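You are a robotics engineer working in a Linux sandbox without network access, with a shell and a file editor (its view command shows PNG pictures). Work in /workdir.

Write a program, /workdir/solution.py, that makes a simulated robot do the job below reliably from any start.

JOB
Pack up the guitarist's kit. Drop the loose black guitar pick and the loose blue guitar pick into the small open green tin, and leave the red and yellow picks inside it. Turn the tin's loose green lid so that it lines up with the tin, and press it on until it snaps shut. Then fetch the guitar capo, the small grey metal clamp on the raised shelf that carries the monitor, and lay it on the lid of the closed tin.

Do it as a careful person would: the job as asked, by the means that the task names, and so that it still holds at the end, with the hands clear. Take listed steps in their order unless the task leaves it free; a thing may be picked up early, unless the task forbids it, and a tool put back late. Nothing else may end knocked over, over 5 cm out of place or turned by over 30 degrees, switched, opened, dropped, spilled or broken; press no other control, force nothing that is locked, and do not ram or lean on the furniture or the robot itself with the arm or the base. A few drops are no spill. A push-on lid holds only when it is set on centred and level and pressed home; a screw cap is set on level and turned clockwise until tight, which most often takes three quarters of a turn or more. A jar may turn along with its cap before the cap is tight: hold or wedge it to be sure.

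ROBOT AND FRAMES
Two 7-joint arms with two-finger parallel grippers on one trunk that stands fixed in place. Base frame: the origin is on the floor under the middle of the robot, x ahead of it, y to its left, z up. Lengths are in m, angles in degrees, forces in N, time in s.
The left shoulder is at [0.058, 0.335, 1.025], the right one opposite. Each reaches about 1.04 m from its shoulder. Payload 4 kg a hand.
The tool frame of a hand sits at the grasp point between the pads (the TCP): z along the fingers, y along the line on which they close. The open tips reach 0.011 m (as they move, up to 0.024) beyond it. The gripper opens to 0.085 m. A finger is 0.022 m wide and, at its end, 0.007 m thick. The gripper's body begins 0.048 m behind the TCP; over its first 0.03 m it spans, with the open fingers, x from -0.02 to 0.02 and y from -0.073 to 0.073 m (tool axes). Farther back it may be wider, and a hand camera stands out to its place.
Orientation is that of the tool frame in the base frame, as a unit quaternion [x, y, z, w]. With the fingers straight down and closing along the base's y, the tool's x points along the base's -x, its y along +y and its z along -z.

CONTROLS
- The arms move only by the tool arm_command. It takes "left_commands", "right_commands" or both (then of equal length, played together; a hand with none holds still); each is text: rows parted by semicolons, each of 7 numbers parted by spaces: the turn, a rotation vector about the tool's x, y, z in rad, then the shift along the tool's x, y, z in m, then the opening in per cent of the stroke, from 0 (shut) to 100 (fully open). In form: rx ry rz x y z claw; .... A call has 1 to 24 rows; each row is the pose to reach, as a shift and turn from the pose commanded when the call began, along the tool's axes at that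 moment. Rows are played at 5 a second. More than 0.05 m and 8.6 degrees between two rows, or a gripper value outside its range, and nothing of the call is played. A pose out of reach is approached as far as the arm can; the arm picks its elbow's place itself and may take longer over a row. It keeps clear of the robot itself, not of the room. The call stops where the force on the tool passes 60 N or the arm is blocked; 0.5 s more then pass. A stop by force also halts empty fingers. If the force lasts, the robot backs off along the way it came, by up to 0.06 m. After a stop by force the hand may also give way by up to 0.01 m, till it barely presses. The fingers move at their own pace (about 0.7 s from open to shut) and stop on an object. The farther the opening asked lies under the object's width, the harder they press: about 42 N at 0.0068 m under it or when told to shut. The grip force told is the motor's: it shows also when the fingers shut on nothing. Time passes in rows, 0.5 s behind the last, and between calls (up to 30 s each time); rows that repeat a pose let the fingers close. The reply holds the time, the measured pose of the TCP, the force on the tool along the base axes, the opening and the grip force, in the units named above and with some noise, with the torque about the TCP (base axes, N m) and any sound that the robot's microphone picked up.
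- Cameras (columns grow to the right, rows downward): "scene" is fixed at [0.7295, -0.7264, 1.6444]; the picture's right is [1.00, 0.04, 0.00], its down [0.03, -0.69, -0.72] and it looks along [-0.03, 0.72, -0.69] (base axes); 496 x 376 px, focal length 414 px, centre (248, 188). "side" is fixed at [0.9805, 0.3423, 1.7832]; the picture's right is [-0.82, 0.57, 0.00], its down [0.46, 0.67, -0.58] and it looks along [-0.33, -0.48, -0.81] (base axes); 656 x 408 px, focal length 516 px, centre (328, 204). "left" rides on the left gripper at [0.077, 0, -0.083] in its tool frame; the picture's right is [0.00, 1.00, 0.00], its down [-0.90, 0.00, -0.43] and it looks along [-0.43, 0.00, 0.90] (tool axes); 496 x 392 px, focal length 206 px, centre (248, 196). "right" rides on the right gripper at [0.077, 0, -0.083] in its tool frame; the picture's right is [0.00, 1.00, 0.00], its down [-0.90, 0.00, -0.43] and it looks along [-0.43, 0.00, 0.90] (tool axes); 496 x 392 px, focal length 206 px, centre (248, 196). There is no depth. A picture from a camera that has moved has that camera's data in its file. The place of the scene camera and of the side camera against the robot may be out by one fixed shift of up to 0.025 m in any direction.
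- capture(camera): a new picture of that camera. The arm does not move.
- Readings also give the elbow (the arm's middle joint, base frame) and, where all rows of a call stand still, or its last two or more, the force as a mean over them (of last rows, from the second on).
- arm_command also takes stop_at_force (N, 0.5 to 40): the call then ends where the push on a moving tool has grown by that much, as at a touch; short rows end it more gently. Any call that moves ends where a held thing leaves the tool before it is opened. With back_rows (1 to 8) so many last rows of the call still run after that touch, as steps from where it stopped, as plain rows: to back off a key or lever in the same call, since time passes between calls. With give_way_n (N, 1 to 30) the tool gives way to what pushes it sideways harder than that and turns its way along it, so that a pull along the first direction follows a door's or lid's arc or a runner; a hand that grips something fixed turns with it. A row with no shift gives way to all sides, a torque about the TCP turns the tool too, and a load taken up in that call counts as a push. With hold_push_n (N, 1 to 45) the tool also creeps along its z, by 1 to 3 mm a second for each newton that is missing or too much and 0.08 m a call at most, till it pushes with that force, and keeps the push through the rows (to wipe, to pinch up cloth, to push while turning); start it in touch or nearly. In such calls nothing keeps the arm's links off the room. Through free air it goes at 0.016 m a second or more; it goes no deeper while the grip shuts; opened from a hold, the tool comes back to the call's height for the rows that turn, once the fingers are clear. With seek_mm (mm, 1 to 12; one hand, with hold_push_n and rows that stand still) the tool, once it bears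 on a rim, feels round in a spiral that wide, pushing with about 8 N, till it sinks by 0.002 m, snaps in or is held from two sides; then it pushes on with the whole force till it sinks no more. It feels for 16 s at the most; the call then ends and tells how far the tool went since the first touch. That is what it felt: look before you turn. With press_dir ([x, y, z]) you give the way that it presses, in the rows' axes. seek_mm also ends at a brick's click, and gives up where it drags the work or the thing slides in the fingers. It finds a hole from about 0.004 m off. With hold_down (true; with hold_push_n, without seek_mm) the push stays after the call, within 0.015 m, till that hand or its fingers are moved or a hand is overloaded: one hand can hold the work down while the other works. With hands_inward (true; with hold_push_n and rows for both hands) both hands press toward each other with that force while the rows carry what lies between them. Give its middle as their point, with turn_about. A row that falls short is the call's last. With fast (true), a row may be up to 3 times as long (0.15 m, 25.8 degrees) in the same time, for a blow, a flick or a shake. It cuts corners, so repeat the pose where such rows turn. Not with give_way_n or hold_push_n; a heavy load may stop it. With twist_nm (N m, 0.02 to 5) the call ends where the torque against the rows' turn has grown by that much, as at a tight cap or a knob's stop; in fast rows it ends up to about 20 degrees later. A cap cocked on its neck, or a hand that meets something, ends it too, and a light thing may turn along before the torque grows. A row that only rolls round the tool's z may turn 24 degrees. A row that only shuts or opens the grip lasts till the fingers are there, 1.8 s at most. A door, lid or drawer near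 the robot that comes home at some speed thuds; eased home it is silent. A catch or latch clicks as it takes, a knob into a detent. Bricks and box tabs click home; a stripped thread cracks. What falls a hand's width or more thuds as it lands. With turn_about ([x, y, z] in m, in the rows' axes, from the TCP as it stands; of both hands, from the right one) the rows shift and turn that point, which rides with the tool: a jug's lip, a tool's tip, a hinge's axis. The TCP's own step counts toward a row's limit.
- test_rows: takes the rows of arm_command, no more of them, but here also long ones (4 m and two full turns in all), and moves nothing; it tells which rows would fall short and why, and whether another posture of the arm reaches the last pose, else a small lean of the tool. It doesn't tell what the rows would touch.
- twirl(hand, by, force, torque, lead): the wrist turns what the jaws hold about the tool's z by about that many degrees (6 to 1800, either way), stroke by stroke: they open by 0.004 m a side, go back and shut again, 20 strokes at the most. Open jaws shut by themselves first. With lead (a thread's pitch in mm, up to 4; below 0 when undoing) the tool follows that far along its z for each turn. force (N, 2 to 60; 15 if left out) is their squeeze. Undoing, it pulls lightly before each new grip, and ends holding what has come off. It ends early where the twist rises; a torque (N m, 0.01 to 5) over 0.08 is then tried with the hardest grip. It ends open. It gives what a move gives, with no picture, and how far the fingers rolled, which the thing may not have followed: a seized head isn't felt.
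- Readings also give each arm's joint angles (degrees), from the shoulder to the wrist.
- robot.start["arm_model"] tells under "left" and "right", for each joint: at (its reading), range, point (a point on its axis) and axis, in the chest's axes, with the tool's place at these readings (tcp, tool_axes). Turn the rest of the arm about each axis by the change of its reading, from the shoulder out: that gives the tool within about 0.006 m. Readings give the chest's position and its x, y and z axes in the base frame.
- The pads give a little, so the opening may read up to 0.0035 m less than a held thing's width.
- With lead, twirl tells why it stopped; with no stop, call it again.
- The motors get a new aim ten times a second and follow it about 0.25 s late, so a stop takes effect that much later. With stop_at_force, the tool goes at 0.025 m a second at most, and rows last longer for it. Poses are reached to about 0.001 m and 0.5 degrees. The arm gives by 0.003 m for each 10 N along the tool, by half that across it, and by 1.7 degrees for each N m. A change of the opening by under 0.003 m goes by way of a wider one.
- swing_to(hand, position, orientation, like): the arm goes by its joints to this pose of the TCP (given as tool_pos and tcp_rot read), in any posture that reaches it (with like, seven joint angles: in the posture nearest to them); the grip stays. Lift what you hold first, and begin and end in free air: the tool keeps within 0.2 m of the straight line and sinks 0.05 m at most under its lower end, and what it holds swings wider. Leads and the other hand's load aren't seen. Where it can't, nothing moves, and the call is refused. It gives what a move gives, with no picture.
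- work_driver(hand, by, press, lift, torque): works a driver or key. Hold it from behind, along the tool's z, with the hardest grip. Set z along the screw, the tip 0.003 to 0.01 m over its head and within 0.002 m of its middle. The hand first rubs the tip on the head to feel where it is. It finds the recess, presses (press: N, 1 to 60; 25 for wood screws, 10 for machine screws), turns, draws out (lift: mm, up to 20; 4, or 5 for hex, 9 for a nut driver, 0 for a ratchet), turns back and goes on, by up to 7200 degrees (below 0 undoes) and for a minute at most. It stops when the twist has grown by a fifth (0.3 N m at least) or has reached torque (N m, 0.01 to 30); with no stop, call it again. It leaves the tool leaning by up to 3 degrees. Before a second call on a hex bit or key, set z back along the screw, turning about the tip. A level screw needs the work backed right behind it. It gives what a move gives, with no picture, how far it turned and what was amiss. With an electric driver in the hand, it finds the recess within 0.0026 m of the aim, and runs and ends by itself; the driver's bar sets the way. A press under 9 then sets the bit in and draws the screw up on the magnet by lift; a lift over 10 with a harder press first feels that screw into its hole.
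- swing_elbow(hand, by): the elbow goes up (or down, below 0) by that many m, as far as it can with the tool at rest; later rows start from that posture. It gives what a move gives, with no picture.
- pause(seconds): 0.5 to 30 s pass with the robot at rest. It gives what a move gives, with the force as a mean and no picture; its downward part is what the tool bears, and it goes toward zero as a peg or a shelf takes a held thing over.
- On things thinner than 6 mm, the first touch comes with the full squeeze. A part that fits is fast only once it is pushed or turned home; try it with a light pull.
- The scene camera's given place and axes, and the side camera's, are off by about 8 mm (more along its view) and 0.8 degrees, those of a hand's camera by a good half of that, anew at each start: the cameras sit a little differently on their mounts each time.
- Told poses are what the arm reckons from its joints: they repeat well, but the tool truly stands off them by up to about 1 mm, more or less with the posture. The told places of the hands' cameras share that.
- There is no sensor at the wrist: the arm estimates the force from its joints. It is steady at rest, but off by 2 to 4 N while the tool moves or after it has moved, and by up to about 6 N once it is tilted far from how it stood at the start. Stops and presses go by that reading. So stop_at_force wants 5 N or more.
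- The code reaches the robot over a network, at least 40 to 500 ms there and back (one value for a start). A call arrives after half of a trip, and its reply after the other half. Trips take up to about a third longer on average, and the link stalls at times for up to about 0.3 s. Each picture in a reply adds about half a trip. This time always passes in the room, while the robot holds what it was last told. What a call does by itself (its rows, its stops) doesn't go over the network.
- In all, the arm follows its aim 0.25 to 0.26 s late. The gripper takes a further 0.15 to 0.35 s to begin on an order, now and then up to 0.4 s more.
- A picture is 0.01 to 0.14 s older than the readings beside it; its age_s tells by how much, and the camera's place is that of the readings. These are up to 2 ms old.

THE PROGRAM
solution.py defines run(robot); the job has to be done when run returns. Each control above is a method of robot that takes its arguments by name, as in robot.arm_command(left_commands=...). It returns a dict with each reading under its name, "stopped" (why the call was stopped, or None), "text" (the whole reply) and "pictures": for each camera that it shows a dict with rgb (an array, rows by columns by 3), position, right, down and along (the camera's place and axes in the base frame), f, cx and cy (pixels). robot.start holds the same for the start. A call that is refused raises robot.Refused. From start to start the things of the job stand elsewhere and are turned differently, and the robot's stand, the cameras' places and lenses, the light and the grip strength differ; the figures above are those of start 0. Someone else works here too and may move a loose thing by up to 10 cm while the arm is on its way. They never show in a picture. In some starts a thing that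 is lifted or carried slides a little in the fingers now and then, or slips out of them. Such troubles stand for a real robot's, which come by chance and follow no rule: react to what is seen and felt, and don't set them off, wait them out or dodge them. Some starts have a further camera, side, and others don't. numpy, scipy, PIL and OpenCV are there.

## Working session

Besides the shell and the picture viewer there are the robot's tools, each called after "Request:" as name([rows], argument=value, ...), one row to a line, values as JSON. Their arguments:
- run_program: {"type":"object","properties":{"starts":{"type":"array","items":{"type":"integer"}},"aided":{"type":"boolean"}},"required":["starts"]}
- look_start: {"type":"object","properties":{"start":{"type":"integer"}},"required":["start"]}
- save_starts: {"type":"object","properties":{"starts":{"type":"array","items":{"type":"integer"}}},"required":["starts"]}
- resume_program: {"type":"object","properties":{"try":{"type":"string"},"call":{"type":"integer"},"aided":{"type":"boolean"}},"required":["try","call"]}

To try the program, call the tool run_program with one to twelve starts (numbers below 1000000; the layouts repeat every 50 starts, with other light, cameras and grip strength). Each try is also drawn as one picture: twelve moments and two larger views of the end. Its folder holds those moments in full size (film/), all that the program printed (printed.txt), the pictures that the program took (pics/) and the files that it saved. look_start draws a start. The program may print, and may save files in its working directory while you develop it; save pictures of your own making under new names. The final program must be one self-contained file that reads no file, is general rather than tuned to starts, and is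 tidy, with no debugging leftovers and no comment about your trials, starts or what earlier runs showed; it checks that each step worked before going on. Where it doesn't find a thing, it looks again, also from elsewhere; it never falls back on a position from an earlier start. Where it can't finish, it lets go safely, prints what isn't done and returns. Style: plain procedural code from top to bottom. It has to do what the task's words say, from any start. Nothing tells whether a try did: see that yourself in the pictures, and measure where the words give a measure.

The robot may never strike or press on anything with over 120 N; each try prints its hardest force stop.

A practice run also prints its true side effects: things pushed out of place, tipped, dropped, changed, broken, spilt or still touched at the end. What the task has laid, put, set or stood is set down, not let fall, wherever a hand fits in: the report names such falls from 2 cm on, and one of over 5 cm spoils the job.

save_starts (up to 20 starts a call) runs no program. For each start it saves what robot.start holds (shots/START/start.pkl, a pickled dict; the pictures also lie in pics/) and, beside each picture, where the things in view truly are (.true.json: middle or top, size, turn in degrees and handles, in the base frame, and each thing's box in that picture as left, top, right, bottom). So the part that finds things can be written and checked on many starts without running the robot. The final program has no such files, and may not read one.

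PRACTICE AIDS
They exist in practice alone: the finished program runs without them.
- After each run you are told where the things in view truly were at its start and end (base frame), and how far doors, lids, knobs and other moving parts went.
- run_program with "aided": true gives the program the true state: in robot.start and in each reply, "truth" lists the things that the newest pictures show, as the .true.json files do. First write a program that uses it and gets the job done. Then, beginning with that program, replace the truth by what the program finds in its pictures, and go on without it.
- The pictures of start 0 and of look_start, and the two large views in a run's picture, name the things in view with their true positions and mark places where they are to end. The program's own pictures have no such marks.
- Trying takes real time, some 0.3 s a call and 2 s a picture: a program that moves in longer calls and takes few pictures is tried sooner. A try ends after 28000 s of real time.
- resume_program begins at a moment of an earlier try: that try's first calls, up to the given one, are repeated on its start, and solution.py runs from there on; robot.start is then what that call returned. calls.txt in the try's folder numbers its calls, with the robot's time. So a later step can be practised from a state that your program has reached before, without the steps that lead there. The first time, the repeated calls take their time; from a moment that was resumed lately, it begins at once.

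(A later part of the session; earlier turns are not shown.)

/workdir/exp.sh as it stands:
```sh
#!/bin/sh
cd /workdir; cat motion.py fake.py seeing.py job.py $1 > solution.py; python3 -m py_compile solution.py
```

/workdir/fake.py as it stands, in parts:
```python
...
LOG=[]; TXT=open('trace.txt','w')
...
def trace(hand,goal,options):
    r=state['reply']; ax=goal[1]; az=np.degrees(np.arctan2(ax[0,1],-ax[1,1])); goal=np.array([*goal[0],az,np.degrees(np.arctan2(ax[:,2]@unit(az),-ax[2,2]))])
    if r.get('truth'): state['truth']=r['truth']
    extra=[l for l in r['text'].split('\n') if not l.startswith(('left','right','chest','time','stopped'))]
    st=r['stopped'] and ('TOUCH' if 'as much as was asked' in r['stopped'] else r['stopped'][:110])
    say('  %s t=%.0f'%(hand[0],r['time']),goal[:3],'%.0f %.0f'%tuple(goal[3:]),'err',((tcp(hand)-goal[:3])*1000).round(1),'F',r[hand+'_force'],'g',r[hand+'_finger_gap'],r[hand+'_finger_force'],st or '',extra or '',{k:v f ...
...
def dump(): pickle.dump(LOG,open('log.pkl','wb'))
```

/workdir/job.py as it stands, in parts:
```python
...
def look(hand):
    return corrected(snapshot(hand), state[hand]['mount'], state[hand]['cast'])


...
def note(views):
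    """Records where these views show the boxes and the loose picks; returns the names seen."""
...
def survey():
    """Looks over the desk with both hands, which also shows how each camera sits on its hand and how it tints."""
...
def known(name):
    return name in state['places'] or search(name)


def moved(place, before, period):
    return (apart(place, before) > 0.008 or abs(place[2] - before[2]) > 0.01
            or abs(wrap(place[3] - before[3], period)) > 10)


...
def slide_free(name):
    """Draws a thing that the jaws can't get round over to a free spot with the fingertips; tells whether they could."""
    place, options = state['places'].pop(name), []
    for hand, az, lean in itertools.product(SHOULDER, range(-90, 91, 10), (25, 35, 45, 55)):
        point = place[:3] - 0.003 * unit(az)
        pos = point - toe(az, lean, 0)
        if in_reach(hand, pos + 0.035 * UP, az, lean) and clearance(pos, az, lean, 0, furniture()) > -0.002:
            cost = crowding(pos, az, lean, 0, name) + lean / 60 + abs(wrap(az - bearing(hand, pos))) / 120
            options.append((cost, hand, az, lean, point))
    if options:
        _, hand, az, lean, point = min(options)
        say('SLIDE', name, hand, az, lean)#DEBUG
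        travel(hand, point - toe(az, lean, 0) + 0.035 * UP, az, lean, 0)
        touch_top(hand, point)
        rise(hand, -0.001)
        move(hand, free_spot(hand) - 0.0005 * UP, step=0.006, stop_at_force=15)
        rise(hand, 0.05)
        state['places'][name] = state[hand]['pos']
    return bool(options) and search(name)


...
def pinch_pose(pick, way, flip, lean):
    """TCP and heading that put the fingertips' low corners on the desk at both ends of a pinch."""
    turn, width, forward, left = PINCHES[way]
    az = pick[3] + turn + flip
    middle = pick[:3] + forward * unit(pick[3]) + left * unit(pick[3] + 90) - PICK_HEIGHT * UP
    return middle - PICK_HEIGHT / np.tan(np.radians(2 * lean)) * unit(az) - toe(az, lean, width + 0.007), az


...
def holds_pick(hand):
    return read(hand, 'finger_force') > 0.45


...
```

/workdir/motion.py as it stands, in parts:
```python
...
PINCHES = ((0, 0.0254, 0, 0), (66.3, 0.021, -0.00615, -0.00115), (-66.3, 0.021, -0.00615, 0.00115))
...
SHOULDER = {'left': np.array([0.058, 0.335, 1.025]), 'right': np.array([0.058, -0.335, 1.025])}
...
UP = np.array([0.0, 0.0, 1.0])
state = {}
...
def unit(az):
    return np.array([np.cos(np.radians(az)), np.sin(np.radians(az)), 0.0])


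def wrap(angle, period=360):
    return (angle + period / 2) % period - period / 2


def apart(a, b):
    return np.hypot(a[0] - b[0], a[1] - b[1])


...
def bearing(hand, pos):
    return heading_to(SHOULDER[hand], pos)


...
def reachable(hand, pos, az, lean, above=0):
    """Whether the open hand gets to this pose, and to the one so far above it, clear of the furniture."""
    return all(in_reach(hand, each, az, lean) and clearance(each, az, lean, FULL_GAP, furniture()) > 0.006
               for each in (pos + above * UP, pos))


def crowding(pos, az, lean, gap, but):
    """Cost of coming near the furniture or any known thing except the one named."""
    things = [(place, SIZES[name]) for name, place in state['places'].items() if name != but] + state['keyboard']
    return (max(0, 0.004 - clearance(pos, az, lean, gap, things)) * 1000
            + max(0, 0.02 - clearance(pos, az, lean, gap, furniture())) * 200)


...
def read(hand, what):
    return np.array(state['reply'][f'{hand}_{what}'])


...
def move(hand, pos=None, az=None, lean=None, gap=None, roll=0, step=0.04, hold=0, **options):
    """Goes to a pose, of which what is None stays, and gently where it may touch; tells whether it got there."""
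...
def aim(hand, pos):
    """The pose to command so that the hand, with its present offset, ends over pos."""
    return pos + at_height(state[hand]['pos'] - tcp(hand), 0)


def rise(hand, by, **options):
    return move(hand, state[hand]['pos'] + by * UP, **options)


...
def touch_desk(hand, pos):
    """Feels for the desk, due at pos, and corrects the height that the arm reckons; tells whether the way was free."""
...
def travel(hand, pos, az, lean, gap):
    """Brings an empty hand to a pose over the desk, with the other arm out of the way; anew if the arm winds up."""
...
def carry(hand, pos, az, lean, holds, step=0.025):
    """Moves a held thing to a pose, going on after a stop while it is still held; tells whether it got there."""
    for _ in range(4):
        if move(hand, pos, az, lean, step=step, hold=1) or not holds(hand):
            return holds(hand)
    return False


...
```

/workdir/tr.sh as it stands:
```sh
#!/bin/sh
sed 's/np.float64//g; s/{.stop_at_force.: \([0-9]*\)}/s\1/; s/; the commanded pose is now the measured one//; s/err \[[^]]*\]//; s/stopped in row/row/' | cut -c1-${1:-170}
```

```bash
cd /workdir && ./tr.sh 150 < runs/083_start42/trace.txt | sed 's/J \[.*//' 
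```

```text
  r t=188 [ 0.4  -0.46  1.1 ] 0 15  F [-1.2, -1.4, -0.4] g 0.0848 0.0    
  l t=190 [0.7718 0.346  0.89  ] 0 49  F [-0.8, -3.6, -2.0] g 0.0848 0.1    
  l t=193 [0.47  0.27  0.955] -0 25  F [0.8, -0.4, -1.0] g 0.0848 0.0    
LOOK 0 left survey
  l t=196 [0.58  0.27  0.955] 0 25  F [-2.2, -2.0, -0.1] g 0.0848 0.0    
LOOK 1 left survey
  l t=198 [0.68  0.25  0.955] -0 30  F [-1.6, -1.5, 0.9] g 0.0848 0.1    
LOOK 2 left survey
MOUNT left [ 0.0013 -0.0009  0.0048 -0.1   ] [0.     0.0141 0.028 ]
  l t=203 [0.4  0.46 1.1 ] 0 15  F [0.4, -3.0, -0.3] g 0.0848 0.1    
  r t=206 [ 0.47  -0.03   0.955] 0 25  F [-1.0, -0.6, 0.0] g 0.0848 0.0    
LOOK 3 right survey
  r t=209 [ 0.58  -0.03   0.955] 0 25  F [-1.2, -2.3, -1.1] g 0.0848 0.1    
LOOK 4 right survey
  r t=211 [ 0.68  -0.03   0.955] -0 30  F [-1.0, -1.3, -0.4] g 0.0848 0.2    
LOOK 5 right survey
MOUNT right [ 0.0023 -0.0082  0.0031 -0.025 ] [ 0.      0.004  -0.0093]
   saw tin [  0.6228   0.0259   0.84   -45.    ] off [0.8 0.9] z 0.0 turn 0.0 tilt 0
   saw lid [0.6289 0.1995 0.828  0.3125] off [-1.1 -0.5] z 1.0 turn 0.3 tilt 0
   saw blue [  0.8259   0.4027   0.8212 176.75  ] off [-1.1 -0.3] z 0.2 turn -179.2 tilt 180
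KEYBOARD [(array([ 0.7555, -0.324 ,  0.829 ,  0.    ]), ((0.11699999999999577), 0.44))]
SLIDE blue left 60 45
  r t=228 [ 0.4  -0.46  1.1 ] 0 15  F [-1.3, -1.2, -0.7] g 0.0848 0.1    
ROUTE [array([ 0.4198, -0.1079, -0.21  ]), array([ 0.4198, -0.1079, -0.21  ]), array([ 0.4198, -0.0679, -0.21  ])] False
  l t=232 [0.8198 0.3921 0.89  ] 60 45  F [-0.8, -1.3, -2.8] g 0.0 28.7    
  l t=234 [0.8198 0.3921 0.881 ] 60 45  F [0.3, -2.5, 0.4] g 0.0 28.9    
  l t=236 [0.8198 0.3921 0.881 ] 60 45  F [0.5, -2.3, 0.2] g 0.0 29.0    
  l t=237 [0.8203 0.3919 0.858 ] 60 45  F [0.1, -1.9, -0.9] g 0.0 29.4   s8 
  l t=240 [0.8203 0.3919 0.84  ] 60 45  F [-0.4, -2.9, -1.1] g 0.0 26.8 TOUCH  s5 
  l t=241 [0.8207 0.3921 0.8451] 60 45  F [1.0, -2.8, -0.4] g 0.0 26.4    
  l t=245 [0.78   0.34   0.8446] 60 45  F [3.2, -0.3, 2.6] g 0.0 28.9   s15 
  l t=246 [0.78   0.34   0.8946] 60 45  F [0.3, -2.3, -3.3] g 0.0 29.2    
SEARCH blue
  l t=250 [0.68  0.25  0.955] -0 30  F [0.1, -2.5, -0.2] g 0.0848 0.0    
LOOK 6 left lookouts
   saw lid [ 0.6286  0.1999  0.828  -0.1562] off [-1.4 -0.1] z 1.0 turn -0.2 tilt 0
   saw blue [  0.8142   0.3882   0.8212 176.    ] off [-0.8  0.2] z 0.2 turn -180.0 tilt 180
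SLIDE blue left 40 45
  l t=254 [0.8048 0.3803 0.89  ] 40 45  F [1.4, -2.4, -0.9] g 0.0 30.2    
  l t=256 [0.8048 0.3803 0.881 ] 40 45  F [2.0, -2.2, -1.0] g 0.0 29.8    
  l t=257 [0.8048 0.3803 0.881 ] 40 45  F [1.6, -2.1, -0.9] g 0.0 30.2    
  l t=259 [0.806  0.3801 0.858 ] 40 45  F [1.7, -2.5, 0.7] g 0.0 29.5   s8 
  l t=262 [0.806  0.3801 0.84  ] 40 45  F [0.1, -2.9, 1.4] g 0.0 26.9 TOUCH  s5 
  l t=263 [0.8057 0.3799 0.8453] 40 45  F [0.4, -2.3, 2.0] g 0.0 26.6    
  l t=266 [0.78   0.34   0.8448] 40 45  F [1.7, -0.1, 3.0] g 0.0 29.7   s15 
  l t=268 [0.78   0.34   0.8948] 40 45  F [0.2, -2.5, -1.2] g 0.0 30.0    
SEARCH blue
  l t=270 [0.68  0.25  0.955] -0 30  F [0.2, -3.2, 0.1] g 0.0852 0.2    
LOOK 7 left lookouts
   saw lid [0.6285 0.2003 0.828  0.    ] off [-1.5  0.3] z 1.0 turn 0.0 tilt 0
   saw blue [  0.7898   0.3517   0.8212 173.25  ] off [-0.2 -0.3] z 0.2 turn 179.2 tilt 180
  l t=274 [0.7956 0.3498 0.89  ] 17 23  F [-1.3, -1.8, -0.6] g 0.0499 0.1    
  l t=276 [0.7956 0.3498 0.876 ] 17 23  F [-1.0, -1.1, -0.8] g 0.0499 0.1    
LOOK 8 left pinch
   saw blue [  0.7899   0.3514   0.8212 174.5   ] off [-0.1 -0.6] z 0.2 turn -179.5 tilt 180
  l t=278 [0.7955 0.3498 0.861 ] 18 23  F [-0.5, -1.0, 1.4] g 0.0281 0.0   s8 
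  l t=281 [0.7955 0.3498 0.837 ] 18 23  F [0.0, -2.1, 1.8] g 0.0281 0.1 TOUCH  s5 
HEIGHT left 0.7
  l t=282 [0.7948 0.35   0.8445] 18 23  F [-0.1, -3.2, 2.7] g 0.0196 1.3    
  l t=284 [0.7948 0.35   0.8545] 18 23  F [-0.1, -1.7, -1.4] g 0.0192 0.1    
PINCH blue ('left', 2, -90, 23) False
  l t=286 [0.7948 0.35   0.8545] 18 23  F [1.1, -1.6, -0.5] g 0.0281 0.0    
  l t=287 [0.7976 0.3503 0.8758] 18 17  F [-1.7, -1.2, -0.7] g 0.0499 0.0    
LOOK 9 left pinch
   saw blue [  0.7906   0.3515   0.8212 174.    ] off [ 0.6 -0.5] z 0.2 turn 179.0 tilt 180
  l t=290 [0.7981 0.3504 0.8608] 18 17  F [-0.1, -1.5, 0.1] g 0.0281 0.2   s8 
  l t=292 [0.7981 0.3504 0.8368] 18 17  F [-1.0, -0.9, 1.7] g 0.0281 0.0 TOUCH  s5 
HEIGHT left 0.7
  l t=294 [0.7981 0.3499 0.8443] 18 17  F [-2.0, -0.2, 2.7] g 0.0199 2.1    
  l t=296 [0.7981 0.3499 0.8543] 18 17  F [-0.1, -0.1, -0.8] g 0.0192 0.0    
PINCH blue ('left', 2, -90, 17) False
  l t=297 [0.7981 0.3499 0.8543] 18 17  F [0.0, -0.2, -0.2] g 0.0281 0.1    
  l t=299 [0.7984 0.3503 0.8758] 18 17  F [-0.9, -2.4, -0.2] g 0.0499 0.1    
LOOK 10 left pinch
   saw blue [  0.7903   0.3501   0.8212 175.875 ] off [0.3 0.1] z 0.2 turn 179.9 tilt 180
  l t=302 [0.797  0.3485 0.8608] 20 17  F [-1.1, -2.0, 1.2] g 0.0281 0.1   s8 
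  l t=304 [0.797  0.3485 0.8368] 20 17  F [-0.3, -2.8, 0.4] g 0.0281 0.3 TOUCH  s5 
HEIGHT left 0.8
  l t=306 [0.7972 0.3488 0.8443] 19 17  F [-0.7, -2.7, 2.1] g 0.0204 0.2    
  l t=308 [0.7972 0.3488 0.8543] 19 17  F [-0.9, -1.6, -1.7] g 0.0199 0.1    
PINCH blue ('left', 2, -90, 17) False
  l t=309 [0.7972 0.3488 0.8543] 19 17  F [-0.5, -1.1, -1.2] g 0.0281 0.2    
  l t=311 [0.7981 0.3492 0.8758] 20 17  F [0.3, -0.9, -0.6] g 0.0499 0.0    
LOOK 11 left pinch
   saw blue [   0.7907    0.35      0.8212 -184.875 ] off [ 0.7 -0. ] z 0.2 turn 179.1 tilt 180
  l t=313 [0.7991 0.3499 0.8608] 19 17  F [-0.3, -2.8, 1.8] g 0.0281 0.0   s8 
  l t=316 [0.7991 0.3499 0.8368] 19 17  F [-0.4, -0.7, 1.5] g 0.0281 0.1 TOUCH  s5 
HEIGHT left 0.7
  l t=318 [0.7993 0.35   0.8443] 19 17  F [-0.6, -0.7, 2.2] g 0.0199 1.9    
  l t=319 [0.7993 0.35   0.8543] 19 17  F [-0.4, -0.3, -2.6] g 0.0192 0.0    
PINCH blue ('left', 2, -90, 17) False
  l t=321 [0.7993 0.35   0.8543] 19 17  F [-0.3, -0.6, -2.3] g 0.0281 0.0    
  l t=323 [0.7985 0.3489 0.8758] 19 17  F [0.3, -1.9, -0.6] g 0.0499 0.1    
LOOK 12 left pinch
   saw blue [  0.7888   0.3489   0.8212 173.625 ] off [-0.2 -0.1] z 0.2 turn 179.6 tilt 180
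  l t=325 [0.7952 0.3473 0.8608] 17 17  F [1.1, -0.2, 1.2] g 0.0281 0.0   s8 
  l t=328 [0.7952 0.3473 0.8368] 17 17  F [-0.8, -1.6, 2.2] g 0.0281 0.0 TOUCH  s5 
HEIGHT left 0.6
  l t=330 [0.795  0.3472 0.8443] 17 17  F [-1.7, -2.4, 3.3] g 0.0196 1.1    
  l t=331 [0.795  0.3472 0.8543] 17 17  F [-0.6, -3.9, -2.9] g 0.0192 0.1    
PINCH blue ('left', 2, -90, 17) False
  l t=333 [0.795  0.3472 0.8543] 17 17  F [-0.5, -3.4, -2.3] g 0.0281 0.0    
  l t=335 [0.7966 0.3476 0.8758] 17 17  F [0.0, -2.8, -0.9] g 0.0499 0.0    
LOOK 13 left pinch
   saw blue [  0.7891   0.3482   0.8212 174.125 ] off [0.1 0.2] z 0.2 turn -179.9 tilt 180
  l t=338 [0.7965 0.3468 0.8608] 18 17  F [0.1, -1.5, 2.0] g 0.0281 0.1   s8 
  l t=340 [0.7965 0.3468 0.8368] 18 17  F [-0.7, -1.3, 1.9] g 0.0281 0.1 TOUCH  s5 
HEIGHT left 0.7
  l t=343 [0.7967 0.3467 0.8443] 18 17  F [0.2, -1.3, 4.1] g 0.0204 4.6    
  l t=345 [0.7967 0.3467 0.8543] 18 17  F [0.1, -0.7, -2.3] g 0.0199 0.1    
PINCH blue ('left', 2, -90, 17) False
  l t=347 [0.7967 0.3467 0.8543] 18 17  F [0.3, -0.6, -2.2] g 0.0281 0.0    
  l t=349 [0.7968 0.347  0.8758] 18 17  F [-0.5, -3.1, -0.8] g 0.0499 0.1    
LOOK 14 left pinch
   saw blue [  0.7898   0.3465   0.8212 175.875 ] off [-0.2 -0.5] z 0.2 turn 179.9 tilt 180
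  l t=351 [0.7975 0.3454 0.8608] 20 17  F [-0.4, -2.2, -0.8] g 0.0281 0.0   s8 
  l t=354 [0.7975 0.3454 0.8368] 20 17  F [-0.9, -1.2, 0.6] g 0.0281 0.3 TOUCH  s5 
HEIGHT left 0.6
  l t=356 [0.7971 0.3454 0.8443] 20 17  F [-1.3, -1.4, 2.3] g 0.0196 0.7    
  l t=357 [0.7971 0.3454 0.8543] 20 17  F [-0.3, -2.3, -4.0] g 0.0192 0.0    
PINCH blue ('left', 2, -90, 17) False
  l t=359 [0.7971 0.3454 0.8543] 20 17  F [-1.2, -1.5, -2.1] g 0.0281 0.1    
  l t=361 [0.7976 0.3456 0.8758] 20 17  F [-1.3, -2.0, -0.5] g 0.0499 0.0    
LOOK 15 left pinch
   saw blue [   0.7897    0.3456    0.8212 -183.125 ] off [-0.3 -0.4] z 0.2 turn 179.9 tilt 180
  l t=363 [0.7964 0.3445 0.8608] 21 17  F [0.3, -2.4, 0.6] g 0.0281 0.1   s8 
  l t=366 [0.7964 0.3445 0.8368] 21 17  F [-0.3, -1.0, 0.8] g 0.0281 0.0 TOUCH  s5 
HEIGHT left 0.7
  l t=368 [0.7966 0.3446 0.8443] 20 17  F [-1.2, -1.0, 2.4] g 0.0192 0.8    
  l t=369 [0.7966 0.3446 0.8543] 20 17  F [0.3, -0.7, -3.5] g 0.0192 0.1    
PINCH blue ('left', 2, -90, 17) False
  l t=371 [0.7966 0.3446 0.8543] 20 17  F [-0.1, -0.7, -3.3] g 0.0281 0.0    
  l t=372 [0.7966 0.3446 0.89  ] 20 17  F [-1.2, -2.0, 0.0] g 0.0281 0.0    
  l t=375 [0.7975 0.3455 0.89  ] -27 17  F [-0.5, -1.1, -0.2] g 0.0499 0.1    
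  l t=376 [0.7975 0.3455 0.8758] -27 17  F [0.0, -0.6, 0.8] g 0.0499 0.1    
LOOK 16 left pinch
   saw blue [  0.7896   0.3451   0.8212 177.25  ] off [0.6 0.1] z 0.2 turn 179.2 tilt 180
  l t=379 [0.7983 0.3448 0.8608] -26 17  F [-2.2, -1.1, 1.7] g 0.0281 0.1   s8 
  l t=382 [0.7983 0.3448 0.8368] -26 17  F [-1.2, -1.8, 2.0] g 0.0281 0.4 TOUCH  s5 
HEIGHT left 0.7
  l t=383 [0.7985 0.3444 0.8443] -26 17  F [0.0, -2.0, 2.9] g 0.0199 7.3    
  l t=385 [0.7985 0.3444 0.8543] -26 17  F [-0.5, -2.0, 1.6] g 0.0173 0.0 row 3 (left hand): the held thing left the tool   
PINCH blue ('left', 1, 90, 17) False
  l t=386 [0.7987 0.345  0.8479] -26 17  F [-1.1, -2.4, -0.3] g 0.0283 0.1    
  l t=388 [0.7975 0.3451 0.8758] -26 17  F [-0.1, -1.9, 0.6] g 0.0504 0.0    
LOOK 17 left pinch
   saw blue [   0.7902    0.3474    0.8212 -181.625 ] off [0.2 0.4] z 0.2 turn 179.4 tilt 180
  l t=392 [0.7969 0.3491 0.8608] -25 17  F [-1.1, -0.4, 0.2] g 0.0283 0.1   s8 
  l t=394 [0.7969 0.3491 0.8368] -25 17  F [-0.1, -1.8, 1.2] g 0.0283 0.1 TOUCH  s5 
HEIGHT left 0.5
  l t=396 [0.7956 0.3488 0.8443] -25 17  F [-0.9, -1.8, 3.8] g 0.0196 0.4    
  l t=397 [0.7956 0.3488 0.8543] -25 17  F [-0.7, -0.8, -0.6] g 0.0192 0.1    
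PINCH blue ('left', 1, 90, 17) False
  l t=399 [0.7956 0.3488 0.8543] -25 17  F [-0.6, -1.1, -0.4] g 0.0283 0.1    
  l t=400 [0.7956 0.3488 0.89  ] -25 17  F [0.1, -0.8, 0.6] g 0.0283 0.2    
  l t=403 [0.798  0.3468 0.89  ] 22 17  F [-0.9, -2.0, -0.6] g 0.0504 0.1    
  l t=404 [0.798  0.3468 0.8758] 22 17  F [0.8, -2.5, -0.2] g 0.0504 0.1    
LOOK 18 left pinch
   saw blue [  0.7905   0.3482   0.8212 177.75  ] off [0.5 0.2] z 0.2 turn 179.8 tilt 180
  l t=407 [0.7977 0.3473 0.8608] 21 17  F [-0.3, -1.6, 0.9] g 0.0283 0.0   s8 
  l t=410 [0.7977 0.3473 0.8368] 21 17  F [0.7, -0.4, 0.9] g 0.0283 0.1 TOUCH  s5 
HEIGHT left 0.4
  l t=412 [0.7975 0.3474 0.8443] 22 17  F [0.1, -0.9, 0.5] g 0.0187 0.2 row 3 (left hand): the held thing left the tool   
  l t=414 [0.7984 0.3473 0.8573] 21 17  F [1.0, -2.7, -2.7] g 0.0192 0.0    
PINCH blue ('left', 2, -90, 17) False
  l t=416 [0.7984 0.3473 0.8573] 21 17  F [0.9, -2.5, -2.8] g 0.0281 0.0    
  l t=417 [0.7983 0.3475 0.8758] 21 17  F [0.1, -1.7, -1.1] g 0.0499 0.1    
LOOK 19 left pinch
   saw blue [  0.7903   0.3507   0.8212 181.625 ] off [ 0.3 -0.3] z 0.2 turn 179.6 tilt 180
  l t=420 [0.798  0.3503 0.8608] 25 17  F [-1.3, -2.4, 0.3] g 0.0281 0.0   s8 
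  l t=423 [0.798  0.3503 0.8368] 25 17  F [-0.2, 0.6, 2.2] g 0.0281 0.3 TOUCH  s5 
HEIGHT left 0.5
  l t=424 [0.7985 0.3507 0.8443] 25 17  F [1.8, -0.1, 2.6] g 0.0204 0.3    
  l t=426 [0.7985 0.3507 0.8543] 25 17  F [0.0, -1.1, -1.9] g 0.0204 1.4    
PINCH blue ('left', 2, -90, 17) True
  l t=428 [0.7985 0.3507 0.8763] 25 17  F [0.1, -1.5, -0.6] g 0.0204 1.1    
  l t=431 [0.69  0.13  0.878] -10 17  F [0.2, -2.5, 0.6] g 0.0204 0.8    
  l t=433 [0.6258 0.0243 0.878 ] -29 17  F [-0.2, -0.3, -0.7] g 0.0204 0.6    
LOOK 20 left bring_to_tin
   saw tin [  0.6214   0.0255   0.84   -44.3125] off [-0.6  0.5] z 0.0 turn 0.7 tilt 0
  l t=436 [0.6245 0.0238 0.878 ] -29 17  F [0.3, -0.4, -0.2] g 0.0204 0.7    
  l t=439 [0.6245 0.0238 0.857 ] -29 17  F [-0.6, -2.6, 0.9] g 0.0204 0.9   s5 
CARRIED blue True
  l t=441 [0.6245 0.0238 0.857 ] -29 17  F [-0.1, -2.5, 0.5] g 0.0283 0.0    
  l t=442 [0.6245 0.0238 0.895 ] -29 17  F [0.7, -2.0, -0.3] g 0.0283 0.0    
  l t=444 [0.6245 0.0238 0.895 ] -29 17  F [0.9, -2.1, -0.3] g 0.0701 0.0    
LOOK 21 left stow_pick
   saw tin [  0.6219   0.0258   0.84   -45.625 ] off [-0.1  0.8] z 0.0 turn -0.6 tilt 0
INTIN [(1.58, 'blue'), (1.58, 'blue')]
  l t=447 [0.6245 0.0238 0.9   ] -29 17  F [0.0, -1.5, -1.7] g 0.0701 0.1    
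  l t=451 [0.4  0.46 1.1 ] 0 15  F [0.4, -2.1, -2.3] g 0.0701 0.1    
```

```bash
cd /workdir && cat > t53.py <<'E'
import glob,re,collections,sys
C=collections.defaultdict(lambda:[0,0,0])
for d in sorted(glob.glob('runs/%s_start*/trace.txt'%(sys.argv[1] if len(sys.argv)>1 else '0[4-9]*'))):
    last=None
    for l in open(d):
        m=re.match(r"PINCH (\w+) \('(\w+)', (\d), (-?\d+), (\d+)\) (\w+)",l)
        if m:
            k=(int(m[3])>0,int(m[5])); C[k][0]+=1; C[k][1]+=m[6]=='True'; last=k
        if l.startswith('CARRIED') and last: C[last][2]+=l.split()[-1]=='True'
for k in sorted(C): print(k,C[k])
E
python3 t53.py; ls e*.py | tr '\n' ' '; for f in e9.py e10.py e11.py; do echo "== $f"; head -50 $f; done 2>/dev/null | head -130
```

```text
(False, 17) [189, 135, 111]
(False, 23) [26, 22, 19]
(False, 29) [18, 11, 8]
(False, 35) [28, 14, 11]
(False, 42) [19, 10, 8]
(False, 49) [14, 7, 5]
(True, 17) [39, 6, 6]
(True, 23) [12, 5, 2]
(True, 29) [9, 2, 2]
(True, 35) [9, 8, 7]
(True, 42) [1, 1, 1]
(True, 49) [5, 3, 2]
e1.py e10.py e11.py e13.py e14.py e15.py e16.py e17.py e18.py e19.py e2.py e20.py e21.py e22.py e23.py e24.py e25.py e3.py e4.py e5.py e6.py e7.py e8.py e9.py ev.py == e9.py
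def run(robot):
    state.update(robot=robot, reply=robot.start, places={})
    hand='left'
    state[hand] = {'gap': 0.06, 'parked': False}
    adopt_measured_pose(hand); move(hand,hold=1)
    home=state[hand]['pos'].copy(); az=state[hand]['az']
    def st(): return '%s %s tilt %d'%(true_place(state['truth'],'lid'),true_place(state['truth'],'tin'),things('tin lid')[0]['tilt'])
    for dx,dy,da in ((2,0,0),(-2.5,0,0),(0,2.5,0),(2,-2,0),(0,0,2),(1.5,1.5,-2),(-3,2,1),(0,0,4)):
        d=true_place(state['truth'],'tin')-true_place(state['truth'],'lid')
        move(hand,state[hand]['pos']+at_height(d,0)+np.array([dx,dy,0])/1000,true_place(state['truth'],'tin')[3]-180+da,hold=1); a=st()
        feel_down(hand,at_height(state[hand]['pos'],home[2]-0.016)); z1=read(hand,'tool_pos')[2]; b=st(); t=state['reply']['time']
        move(hand,hold=1,hold_push_n=8,seek_mm=4,press_dir=[float(v) for v in -state[hand]['axes'][2]]); z2=read(hand,'tool_pos')[2]
        say('RES',dx,dy,da,a,'|',round((z1-home[2])*1000,1),'|',round((z2-home[2])*1000,1),st(),read(hand,'force'),round(state['reply']['time']-t),state['reply']['stopped'],[l for l in state['reply']['text'].split('\n') if not l.startswith(('left','right','chest','time','stopped'))])
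        if 'snap' in state['reply']['text']: break
        move(hand,at_height(state[hand]['pos'],home[2]),az,hold=1)
== e10.py

def truth(hand):
    t=state['robot'].capture(camera=hand)['truth']
    out={}
    for x in t:
        if x['name'] in('pick tin','tin lid'): out[x['name']]=(np.array([*x['centre'][:2],x['foot_top_z'][1],x['yaw']-90]),x['tilt'])
    return out
def hook(hand, lid, goal):
    arm=state[hand]
    ahead,left=unit(arm['az']),unit(arm['az']+90)
    corner=-LID[0]/2*ahead-LID[1]/2*left-LID[2]*UP
    poses=[]
    for shift,up,tilt in ((-4,4,1),(-4,0,1),(-4,-3.5,1),(-4,-3.5,1),(-1.5,-3.5,1),(1,-3.5,1),(3,-3.5,1),(3.2,-3.5,.8),(3.4,-3.5,.6),(3.6,-3.5,.4),(3.8,-3.5,.2),(4,-3.5,0),(4,-3.5,0)):
        turn=Rotation.from_rotvec(tilt*(0.085*ahead-0.065*left)).as_matrix()
        at=at_height(goal[:3]+corner,DESK+TIN[2])+(shift*(ahead+left)+up*UP)/1000
        poses.append((at+turn@(arm['pos']-lid[:3]-corner),turn@arm['axes']))
    return play(hand,poses,stop_at_force=9)
def run(robot):
    state.update(robot=robot,reply=robot.start,snapped=False)
    hand='left' if read('left','finger_force')>5 else 'right'
    state[hand]={'gap':0.055}; adopt(hand,*tool_pose(hand)); lean=round(state[hand]['lean']/5-0.4)*5+2
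    move(hand,lean=lean,hold=1)
    top=state[hand]['pos'][2]
    tr=truth(hand); tin=tr['pick tin'][0]
    for du,dv,dt in ((0,0,0),(2,0,0),(-2,0,0),(0,2,0),(0,-2,0),(2,2,0),(-2,-2,0),(0,0,2),(0,0,-2),(1.5,-1.5,1.5),(-1.5,1.5,-1.5),(0,0,3.5),(0,0,-3.5),(3,3,0),(-3,-3,0)):
        tr=truth(hand); tin=tr['pick tin'][0] if 'pick tin' in tr else tin; lid=tr['tin lid'][0]
        az=state[hand]['az']
        goal=tin+[*(du*unit(az)+dv*unit(az+90))/1000,dt]
        move(hand,state[hand]['pos']+at_height(goal-lid,0),az+wrap(goal[3]-lid[3],180),lean,hold=1)
        tr=truth(hand); lid=tr['tin lid'][0]; z0=read(hand,'tool_pos')[2]-lid[2]
        st=hook(hand,lid,goal)
        z1=read(hand,'tool_pos')[2]-z0; f1=read(hand,'force')[2]
        feel_down(hand,at_height(state[hand]['pos'],z0+CLOSED_TOP-0.003))
        t2=truth(hand)
        if 'pick tin' in t2: moved=(t2['pick tin'][0]-tin)*[1000,1000,1000,1]
        else: moved=None; tin=t2['tin lid'][0]
        print((du,dv,dt),'stop',bool(st),'z %.4f F %.1f -> %.4f'%(z1,f1,read(hand,'tool_pos')[2]-z0),'lid',t2['tin lid'],'tin moved',moved,state['snapped'])
        if state['snapped']: return
        move(hand,at_height(state[hand]['pos'],top),lean=lean,step=0.004,hold=1)
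== e11.py

def run(robot):
    state.update(robot=robot, reply=robot.start, places={}, keyboard=[], loose=['black', 'blue'], cover='lid', snapped=False, turned=0)
    state['lid handled'] = False
    for hand in SHOULDER:
        state[hand] = {'gap': FULL_GAP, 'parked': False}
        adopt(hand, *tool_pose(hand))
    survey()
    rng=np.random.default_rng(int(abs(robot.start['left_tool_pos'][0])*1e4)); out=[]
    for name in ('black','blue'):
      for trial in range(26):
        if not known(name) or state['places'][name][0]<0.508: break
        plan=plan_pinch(name,[])
        if plan is None: break
        hand,way,flip,lean=plan; width=PINCHES[way][1]
        pos,az=pinch_pose(state['places'][name],way,flip,lean)
        travel(hand,pos+0.03*UP,az,lean,0.05)
        if name not in note([look(hand)]): del state['places'][name]; continue
        pick=state['places'][name]
        back=rng.choice([0,1,2,3]); sq=rng.choice([1.4,1.8,2.3]); push=rng.choice([0.5,1.5,3])
        pos,az=pinch_pose(pick,way,flip,lean); pos=aim(hand,pos)-back/1000*unit(az)
        move(hand,pos+0.015*UP,az,gap=width+0.007,stop_at_force=8)
        feel_down(hand,pos-0.009*UP); st=bool(state['reply']['stopped'])
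        rise(hand,-push/1000,gap=width-sq/1000,hold=2)
        low=state[hand]['pos']
        rise(hand,0.01,step=0.004); ok=holds_pick(hand); f=float(read(hand,'finger_force')); kept=False
        if ok:
            p=state[hand]['pos']
            kept=carry(hand,p+0.022*UP,az+20,lean,holds_pick,0.01) and carry(hand,p,az,lean,holds_pick,0.025)
            if kept: move(hand,low+0.003*UP,step=0.004)
        move(hand,gap=width+0.007,hold=1)
        out.append((hand,way,lean,back,sq,push,st,ok,kept,f))
    pickle.dump(out,open('out.pkl','wb')); dump()
```

```bash
cd /workdir && sed -i 's/        rise(hand, -0.001)$/        rise(hand, -0.002)/; s/move(hand, free_spot(hand) - 0.0005 \* UP, step=0.006, stop_at_force=15)/move(hand, free_spot(hand), step=0.006, stop_at_force=15)/' job.py && cat > e26.py <<'E'

def pack(todo):
    survey()
    rng=np.random.default_rng(int(abs(state['robot'].start['left_tool_pos'][0])*1e4)); out=[]
    hand=None
    for name in ('black','blue'):
      for trial in range(24):
        if not known(name) or state['places'][name][0]<0.512: break
        pick=state['places'][name]; lean=rng.choice([17,29,42]); opts=[]
        for h,way,flip in itertools.product(SHOULDER,(1,2),(-90,90)):
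            pos,az=pinch_pose(pick,way,flip,lean)
            if reachable(h,pos,az,lean,0.03) and crowding(pos,az,lean,0.03,name)<1: opts.append((abs(wrap(az-bearing(h,pos)))+100*(h!=hand)+rng.uniform(0,30),h,way,flip))
        if not opts: continue
        _,hand,way,flip=min(opts); width=PINCHES[way][1]
        pos,az=pinch_pose(pick,way,flip,lean)
        travel(hand,pos+0.03*UP,az,lean,0.05)
        if name not in note([look(hand)]): del state['places'][name]; continue
        if out and out[-1]['name']==name: out[-1]['moved']=apart(state['places'][name],out[-1]['at'])
        if moved(state['places'][name],pick,360): continue
        pick=state['places'][name]
        ahead=rng.choice([-2,-0.7,0.7,2]); sq=rng.choice([1.5,2.2,3.0])
        pos,az=pinch_pose(pick,way,flip,lean); pos=aim(hand,pos)+ahead/1000*unit(az)
        move(hand,pos+0.015*UP,az,gap=width+0.007,stop_at_force=8)
        if not touch_desk(hand,pos): continue
        rise(hand,-0.0015,gap=width-sq/1000,hold=2); f0=float(read(hand,'finger_force'))
        low=state[hand]['pos']
        rise(hand,0.01,step=0.004); ok=holds_pick(hand); f=float(read(hand,'finger_force')); kept=False
        if ok:
            p=state[hand]['pos']
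            kept=carry(hand,p+0.022*UP,az+15,lean,holds_pick,0.01) and carry(hand,p,az,lean,holds_pick,0.025)
            if kept: move(hand,low+0.003*UP,step=0.004)
        move(hand,gap=width+0.007,hold=1)
        out.append(dict(name=name,at=pick,hand=hand,way=way,flip=flip,lean=int(lean),ahead=float(ahead),sq=float(sq),ok=bool(ok),kept=bool(kept),f0=f0,f=f))
    pickle.dump(out,open('out.pkl','wb')); LOG.clear()
E
./exp.sh e26.py
```

```text
(no output)
```

Request:
run_program(starts=[40,44,45,48,0,3], aided=true)

```text
start 40: the program ran to its end; ended at 630 s after 404 calls; force stops 0; side effects: none; picture: runs/084_start40/film.png
truly, at the start (base frame, m): guitar pick middle [0.521, -0.133, 0.821], turned 3.0 degrees; pick tin middle [0.756, 0.096, 0.83], turned -8.0 degrees; guitar pick middle [0.713, 0.232, 0.821], turned 165.0 degrees; guitar capo middle [0.988, -0.358, 0.987], turned -93.0 degrees; tin lid middle [0.63, 0.15, 0.824], turned -90.0 degrees; fn key middle [0.71, -0.204, 0.827], slid to -0.0 (shut 0.0, open 0.002); ctrl key middle [0.71, -0.178, 0.827], slid to -0.0 (shut 0.0, open 0.002); alt key middle [0.71, -0.227, 0.827], slid to -0.0 (shut 0.0, open 0.002)
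truly, at the end (base frame, m): guitar pick middle [0.527, -0.123, 0.821], turned -49.0 degrees; pick tin middle [0.756, 0.096, 0.83], turned -8.0 degrees; guitar pick middle [0.733, 0.241, 0.821], turned 174.0 degrees; guitar capo middle [0.988, -0.358, 0.987], turned -93.0 degrees; tin lid middle [0.63, 0.15, 0.824], turned -90.0 degrees; gel wrist rest middle [0.596, -0.66, 0.828]; back arrow key middle [0.71, -0.453, 0.827], slid to -0.0 (shut 0.0, open 0.002); down arrow key middle [0.71, -0.471, 0.827], slid to -0.0 (shut 0.0, open 0.002); forward arrow key middle [0.71, -0.49, 0.827], slid to -0.0 (shut 0.0, open 0.002); second ctrl key middle [0.71, -0.426, 0.827], slid to -0.0 (shut 0.0, open 0.002); second fn key middle [0.71, -0.403, 0.827], slid to -0.0 (shut 0.0, open 0.002); keypad zero key middle [0.71, -0.522, 0.827], slid to -0.0 (shut 0.0, open 0.002); menu key middle [0.71, -0.382, 0.827], slid to -0.0 (shut 0.0, open 0.002); keypad dot key middle [0.71, -0.549, 0.827], slid to -0.0 (shut 0.0, open 0.002); second alt key middle [0.71, -0.359, 0.827], slid to -0.0 (shut 0.0, open 0.002); up arrow key middle [0.728, -0.471, 0.827], slid to -0.0 (shut 0.0, open 0.002)
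truly, parts that move: fn key slides from 0 (shut) to 2 (open) mm: -0 at the start, -0 to -0 on the way, -0 at the end; ctrl key slides from 0 (shut) to 2 (open) mm: -0 at the start, -0 to -0 on the way, -0 at the end; alt key slides from 0 (shut) to 2 (open) mm: -0 at the start, -0 to -0 on the way, -0 at the end; back arrow key slides from 0 (shut) to 2 (open) mm: -0 at the start, -0 to -0 on the way, -0 at the end; down arrow key slides from 0 (shut) to 2 (open) mm: -0 at the start, -0 to -0 on the way, -0 at the end; second ctrl key slides from 0 (shut) to 2 (open) mm: -0 at the start, -0 to -0 on the way, -0 at the end; forward arrow key slides from 0 (shut) to 2 (open) mm: -0 at the start, -0 to -0 on the way, -0 at the end; second fn key slides from 0 (shut) to 2 (open) mm: -0 at the start, -0 to -0 on the way, -0 at the end
Not done: black pick into the tin, blue pick into the tin, lid pressed on, capo on the lid

start 44: the program ran to its end; ended at 595 s after 383 calls; force stops 0; side effects: none; picture: runs/084_start44/film.png
truly, at the start (base frame, m): guitar pick middle [0.565, -0.113, 0.821], turned 60.0 degrees; pick tin middle [0.692, -0.092, 0.83], turned 39.0 degrees; guitar pick middle [0.57, -0.071, 0.821], turned 106.0 degrees; guitar capo middle [0.988, -0.358, 0.987], turned -93.0 degrees; tin lid middle [0.63, 0.15, 0.824], turned -90.0 degrees
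truly, at the end (base frame, m): guitar pick middle [0.552, -0.1, 0.821], turned -165.0 degrees; pick tin middle [0.692, -0.092, 0.83], turned 39.0 degrees; guitar pick middle [0.562, -0.056, 0.821], turned 119.0 degrees; guitar capo middle [0.988, -0.358, 0.987], turned -93.0 degrees; tin lid middle [0.63, 0.15, 0.824], turned -90.0 degrees; gel wrist rest middle [0.596, -0.66, 0.828]; back arrow key middle [0.71, -0.453, 0.827], slid to -0.0 (shut 0.0, open 0.002); down arrow key middle [0.71, -0.471, 0.827], slid to -0.0 (shut 0.0, open 0.002); forward arrow key middle [0.71, -0.49, 0.827], slid to -0.0 (shut 0.0, open 0.002); second ctrl key middle [0.71, -0.426, 0.827], slid to -0.0 (shut 0.0, open 0.002); second fn key middle [0.71, -0.403, 0.827], slid to -0.0 (shut 0.0, open 0.002); keypad zero key middle [0.71, -0.522, 0.827], slid to -0.0 (shut 0.0, open 0.002); menu key middle [0.71, -0.382, 0.827], slid to -0.0 (shut 0.0, open 0.002); keypad dot key middle [0.71, -0.549, 0.827], slid to -0.0 (shut 0.0, open 0.002); second alt key middle [0.71, -0.359, 0.827], slid to -0.0 (shut 0.0, open 0.002); up arrow key middle [0.728, -0.471, 0.827], slid to -0.0 (shut 0.0, open 0.002)
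truly, parts that move: back arrow key slides from 0 (shut) to 2 (open) mm: -0 at the start, -0 to -0 on the way, -0 at the end; down arrow key slides from 0 (shut) to 2 (open) mm: -0 at the start, -0 to -0 on the way, -0 at the end; second ctrl key slides from 0 (shut) to 2 (open) mm: -0 at the start, -0 to -0 on the way, -0 at the end; forward arrow key slides from 0 (shut) to 2 (open) mm: -0 at the start, -0 to -0 on the way, -0 at the end; second fn key slides from 0 (shut) to 2 (open) mm: -0 at the start, -0 to -0 on the way, -0 at the end; menu key slides from 0 (shut) to 2 (open) mm: -0 at the start, -0 to -0 on the way, -0 at the end; keypad zero key slides from 0 (shut) to 2 (open) mm: -0 at the start, -0 to -0 on the way, -0 at the end; second alt key slides from 0 (shut) to 2 (open) mm: -0 at the start, -0 to -0 on the way, -0 at the end
Not done: black pick into the tin, blue pick into the tin, lid pressed on, capo on the lid

start 45: the program ran to its end; ended at 567 s after 384 calls; force stops 0; side effects: none; picture: runs/084_start45/film.png
truly, at the start (base frame, m): guitar pick middle [0.698, -0.024, 0.821], turned -154.0 degrees; pick tin middle [0.627, -0.075, 0.83], turned 96.0 degrees; guitar pick middle [0.595, 0.366, 0.821], turned 68.0 degrees; guitar capo middle [0.988, -0.308, 0.987], turned -93.0 degrees; tin lid middle [0.63, 0.2, 0.824], turned -90.0 degrees
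truly, at the end (base frame, m): guitar pick middle [0.711, -0.024, 0.821], turned 170.0 degrees; pick tin middle [0.627, -0.075, 0.83], turned 96.0 degrees; guitar pick middle [0.602, 0.396, 0.821], turned 36.0 degrees; guitar capo middle [0.988, -0.308, 0.987], turned -93.0 degrees; tin lid middle [0.63, 0.2, 0.824], turned -90.0 degrees; gel wrist rest middle [0.596, -0.609, 0.828]; pop filter middle [0.378, -0.865, 1.02], turned to -0.0 degrees (shut 0.0, open -60.0); keypad zero key middle [0.71, -0.471, 0.827], slid to -0.0 (shut 0.0, open 0.002); forward arrow key middle [0.71, -0.439, 0.827], slid to -0.0 (shut 0.0, open 0.002); down arrow key middle [0.71, -0.421, 0.827], slid to -0.0 (shut 0.0, open 0.002); keypad dot key middle [0.71, -0.499, 0.827], slid to -0.0 (shut 0.0, open 0.002); back arrow key middle [0.71, -0.403, 0.827], slid to -0.0 (shut 0.0, open 0.002); second ctrl key middle [0.71, -0.375, 0.827], slid to -0.0 (shut 0.0, open 0.002); keypad enter key middle [0.719, -0.517, 0.827], slid to -0.0 (shut 0.0, open 0.002); second fn key middle [0.71, -0.353, 0.827], slid to -0.0 (shut 0.0, open 0.002); keypad one key middle [0.728, -0.462, 0.827], slid to -0.0 (shut 0.0, open 0.002)
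truly, parts that move: forward arrow key slides from 0 (shut) to 2 (open) mm: -0 at the start, -0 to -0 on the way, -0 at the end; keypad zero key slides from 0 (shut) to 2 (open) mm: -0 at the start, -0 to -0 on the way, -0 at the end; down arrow key slides from 0 (shut) to 2 (open) mm: -0 at the start, -0 to -0 on the way, -0 at the end; back arrow key slides from 0 (shut) to 2 (open) mm: -0 at the start, -0 to -0 on the way, -0 at the end; keypad dot key slides from 0 (shut) to 2 (open) mm: -0 at the start, -0 to -0 on the way, -0 at the end; second ctrl key slides from 0 (shut) to 2 (open) mm: -0 at the start, -0 to -0 on the way, -0 at the end; pop filter turns from 0 (shut) to -60 (open) degrees: -0 at the start, -0 to -0 on the way, -0 at the end; second fn key slides from 0 (shut) to 2 (open) mm: -0 at the start, -0 to -0 on the way, -0 at the end
Not done: black pick into the tin, blue pick into the tin, lid pressed on, capo on the lid

start 48: the program ran to its end; ended at 643 s after 368 calls; force stops 0; side effects: none; picture: runs/084_start48/film.png
truly, at the start (base frame, m): guitar pick middle [0.656, -0.098, 0.821], turned 43.0 degrees; pick tin middle [0.765, 0.05, 0.83], turned 70.0 degrees; guitar pick middle [0.613, 0.022, 0.821], turned -99.0 degrees; guitar capo middle [0.988, -0.308, 0.987], turned -93.0 degrees; tin lid middle [0.63, 0.2, 0.824], turned -90.0 degrees
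truly, at the end (base frame, m): guitar pick middle [0.661, -0.092, 0.821], turned -15.0 degrees; pick tin middle [0.765, 0.05, 0.83], turned 70.0 degrees; guitar pick middle [0.614, 0.039, 0.821], turned 85.0 degrees; guitar capo middle [0.988, -0.308, 0.987], turned -93.0 degrees; tin lid middle [0.63, 0.2, 0.824], turned -90.0 degrees; gel wrist rest middle [0.596, -0.61, 0.828]; pop filter middle [0.378, -0.865, 1.02], turned to -0.0 degrees (shut 0.0, open -60.0); keypad zero key middle [0.71, -0.472, 0.827], slid to -0.0 (shut 0.0, open 0.002); forward arrow key middle [0.71, -0.44, 0.827], slid to -0.0 (shut 0.0, open 0.002); keypad dot key middle [0.71, -0.499, 0.827], slid to -0.0 (shut 0.0, open 0.002); down arrow key middle [0.71, -0.421, 0.827], slid to -0.0 (shut 0.0, open 0.002); back arrow key middle [0.71, -0.403, 0.827], slid to -0.0 (shut 0.0, open 0.002); second ctrl key middle [0.71, -0.376, 0.827], slid to -0.0 (shut 0.0, open 0.002); keypad enter key middle [0.719, -0.517, 0.827], slid to -0.0 (shut 0.0, open 0.002); second fn key middle [0.71, -0.353, 0.827], slid to -0.0 (shut 0.0, open 0.002); keypad one key middle [0.728, -0.462, 0.827], slid to -0.0 (shut 0.0, open 0.002)
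truly, parts that move: forward arrow key slides from 0 (shut) to 2 (open) mm: -0 at the start, -0 to -0 on the way, -0 at the end; keypad zero key slides from 0 (shut) to 2 (open) mm: -0 at the start, -0 to -0 on the way, -0 at the end; down arrow key slides from 0 (shut) to 2 (open) mm: -0 at the start, -0 to -0 on the way, -0 at the end; back arrow key slides from 0 (shut) to 2 (open) mm: -0 at the start, -0 to -0 on the way, -0 at the end; keypad dot key slides from 0 (shut) to 2 (open) mm: -0 at the start, -0 to -0 on the way, -0 at the end; pop filter turns from 0 (shut) to -60 (open) degrees: -0 at the start, -0 to -0 on the way, -0 at the end; second ctrl key slides from 0 (shut) to 2 (open) mm: -0 at the start, -0 to -0 on the way, -0 at the end; second fn key slides from 0 (shut) to 2 (open) mm: -0 at the start, -0 to -0 on the way, -0 at the end
Not done: black pick into the tin, blue pick into the tin, lid pressed on, capo on the lid

start 0: the program ran to its end; ended at 608 s after 383 calls; force stops 0; side effects: none; picture: runs/084_start0/film.png
truly, at the start (base frame, m): guitar pick middle [0.654, 0.042, 0.821], turned -76.0 degrees; pick tin middle [0.542, 0.092, 0.83], turned 4.0 degrees; guitar pick middle [0.542, 0.0, 0.821], turned -122.0 degrees; guitar capo middle [0.988, -0.308, 0.987], turned -93.0 degrees; tin lid middle [0.63, 0.2, 0.824], turned -90.0 degrees; guitar pick middle [0.542, 0.111, 0.825], turned 94.0 degrees; guitar pick middle [0.545, 0.075, 0.825], turned 94.0 degrees
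truly, at the end (base frame, m): guitar pick middle [0.656, -0.003, 0.821], turned 44.0 degrees; pick tin middle [0.542, 0.092, 0.83], turned 4.0 degrees; guitar pick middle [0.534, -0.033, 0.821], turned -111.0 degrees; guitar capo middle [0.988, -0.308, 0.987], turned -93.0 degrees; tin lid middle [0.63, 0.2, 0.824], turned -90.0 degrees; gel wrist rest middle [0.596, -0.609, 0.828]; pop filter middle [0.378, -0.865, 1.02], turned to -0.0 degrees (shut 0.0, open -60.0); keypad zero key middle [0.71, -0.471, 0.827], slid to -0.0 (shut 0.0, open 0.002); forward arrow key middle [0.71, -0.439, 0.827], slid to -0.0 (shut 0.0, open 0.002); keypad dot key middle [0.71, -0.499, 0.827], slid to -0.0 (shut 0.0, open 0.002); down arrow key middle [0.71, -0.421, 0.827], slid to -0.0 (shut 0.0, open 0.002); back arrow key middle [0.71, -0.403, 0.827], slid to -0.0 (shut 0.0, open 0.002); second ctrl key middle [0.71, -0.375, 0.827], slid to -0.0 (shut 0.0, open 0.002); keypad enter key middle [0.719, -0.517, 0.827], slid to -0.0 (shut 0.0, open 0.002); keypad one key middle [0.728, -0.462, 0.827], slid to -0.0 (shut 0.0, open 0.002); second fn key middle [0.71, -0.353, 0.827], slid to -0.0 (shut 0.0, open 0.002)
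truly, parts that move: forward arrow key slides from 0 (shut) to 2 (open) mm: -0 at the start, -0 to -0 on the way, -0 at the end; keypad zero key slides from 0 (shut) to 2 (open) mm: -0 at the start, -0 to -0 on the way, -0 at the end; down arrow key slides from 0 (shut) to 2 (open) mm: -0 at the start, -0 to -0 on the way, -0 at the end; back arrow key slides from 0 (shut) to 2 (open) mm: -0 at the start, -0 to -0 on the way, -0 at the end; keypad dot key slides from 0 (shut) to 2 (open) mm: -0 at the start, -0 to -0 on the way, -0 at the end; second ctrl key slides from 0 (shut) to 2 (open) mm: -0 at the start, -0 to -0 on the way, -0 at the end; pop filter turns from 0 (shut) to -60 (open) degrees: -0 at the start, -0 to -0 on the way, -0 at the end; second fn key slides from 0 (shut) to 2 (open) mm: -0 at the start, -0 to -0 on the way, -0 at the end
Not done: black pick into the tin, blue pick into the tin, lid pressed on, capo on the lid

start 3: the program ran to its end; ended at 638 s after 363 calls; force stops 0; side effects: none; picture: runs/084_start3/film.png
truly, at the start (base frame, m): guitar pick middle [0.754, 0.016, 0.821], turned -174.0 degrees; pick tin middle [0.737, -0.06, 0.83], turned 130.0 degrees; guitar pick middle [0.657, 0.281, 0.821], turned 22.0 degrees; guitar capo middle [0.988, -0.358, 0.987], turned -93.0 degrees; tin lid middle [0.63, 0.15, 0.824], turned -90.0 degrees
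truly, at the end (base frame, m): guitar pick middle [0.741, 0.023, 0.821], turned -136.0 degrees; pick tin middle [0.737, -0.061, 0.83], turned 130.0 degrees; guitar pick middle [0.654, 0.301, 0.821], turned -33.0 degrees; guitar capo middle [0.988, -0.358, 0.987], turned -93.0 degrees; tin lid middle [0.63, 0.15, 0.824], turned -90.0 degrees; gel wrist rest middle [0.596, -0.66, 0.828]; back arrow key middle [0.71, -0.453, 0.827], slid to -0.0 (shut 0.0, open 0.002); down arrow key middle [0.71, -0.471, 0.827], slid to -0.0 (shut 0.0, open 0.002); forward arrow key middle [0.71, -0.49, 0.827], slid to -0.0 (shut 0.0, open 0.002); second ctrl key middle [0.71, -0.426, 0.827], slid to -0.0 (shut 0.0, open 0.002); second fn key middle [0.71, -0.403, 0.827], slid to -0.0 (shut 0.0, open 0.002); keypad zero key middle [0.71, -0.522, 0.827], slid to -0.0 (shut 0.0, open 0.002); menu key middle [0.71, -0.382, 0.827], slid to -0.0 (shut 0.0, open 0.002); keypad dot key middle [0.71, -0.549, 0.827], slid to -0.0 (shut 0.0, open 0.002); second alt key middle [0.71, -0.359, 0.827], slid to -0.0 (shut 0.0, open 0.002); up arrow key middle [0.728, -0.471, 0.827], slid to -0.0 (shut 0.0, open 0.002)
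truly, parts that move: back arrow key slides from 0 (shut) to 2 (open) mm: -0 at the start, -0 to -0 on the way, -0 at the end; second ctrl key slides from 0 (shut) to 2 (open) mm: -0 at the start, -0 to -0 on the way, -0 at the end; down arrow key slides from 0 (shut) to 2 (open) mm: -0 at the start, -0 to -0 on the way, -0 at the end; forward arrow key slides from 0 (shut) to 2 (open) mm: -0 at the start, -0 to -0 on the way, -0 at the end; second fn key slides from 0 (shut) to 2 (open) mm: -0 at the start, -0 to -0 on the way, -0 at the end; menu key slides from 0 (shut) to 2 (open) mm: -0 at the start, -0 to -0 on the way, -0 at the end; keypad zero key slides from 0 (shut) to 2 (open) mm: -0 at the start, -0 to -0 on the way, -0 at the end; second alt key slides from 0 (shut) to 2 (open) mm: -0 at the start, -0 to -0 on the way, -0 at the end
Not done: black pick into the tin, blue pick into the tin, lid pressed on, capo on the lid
```

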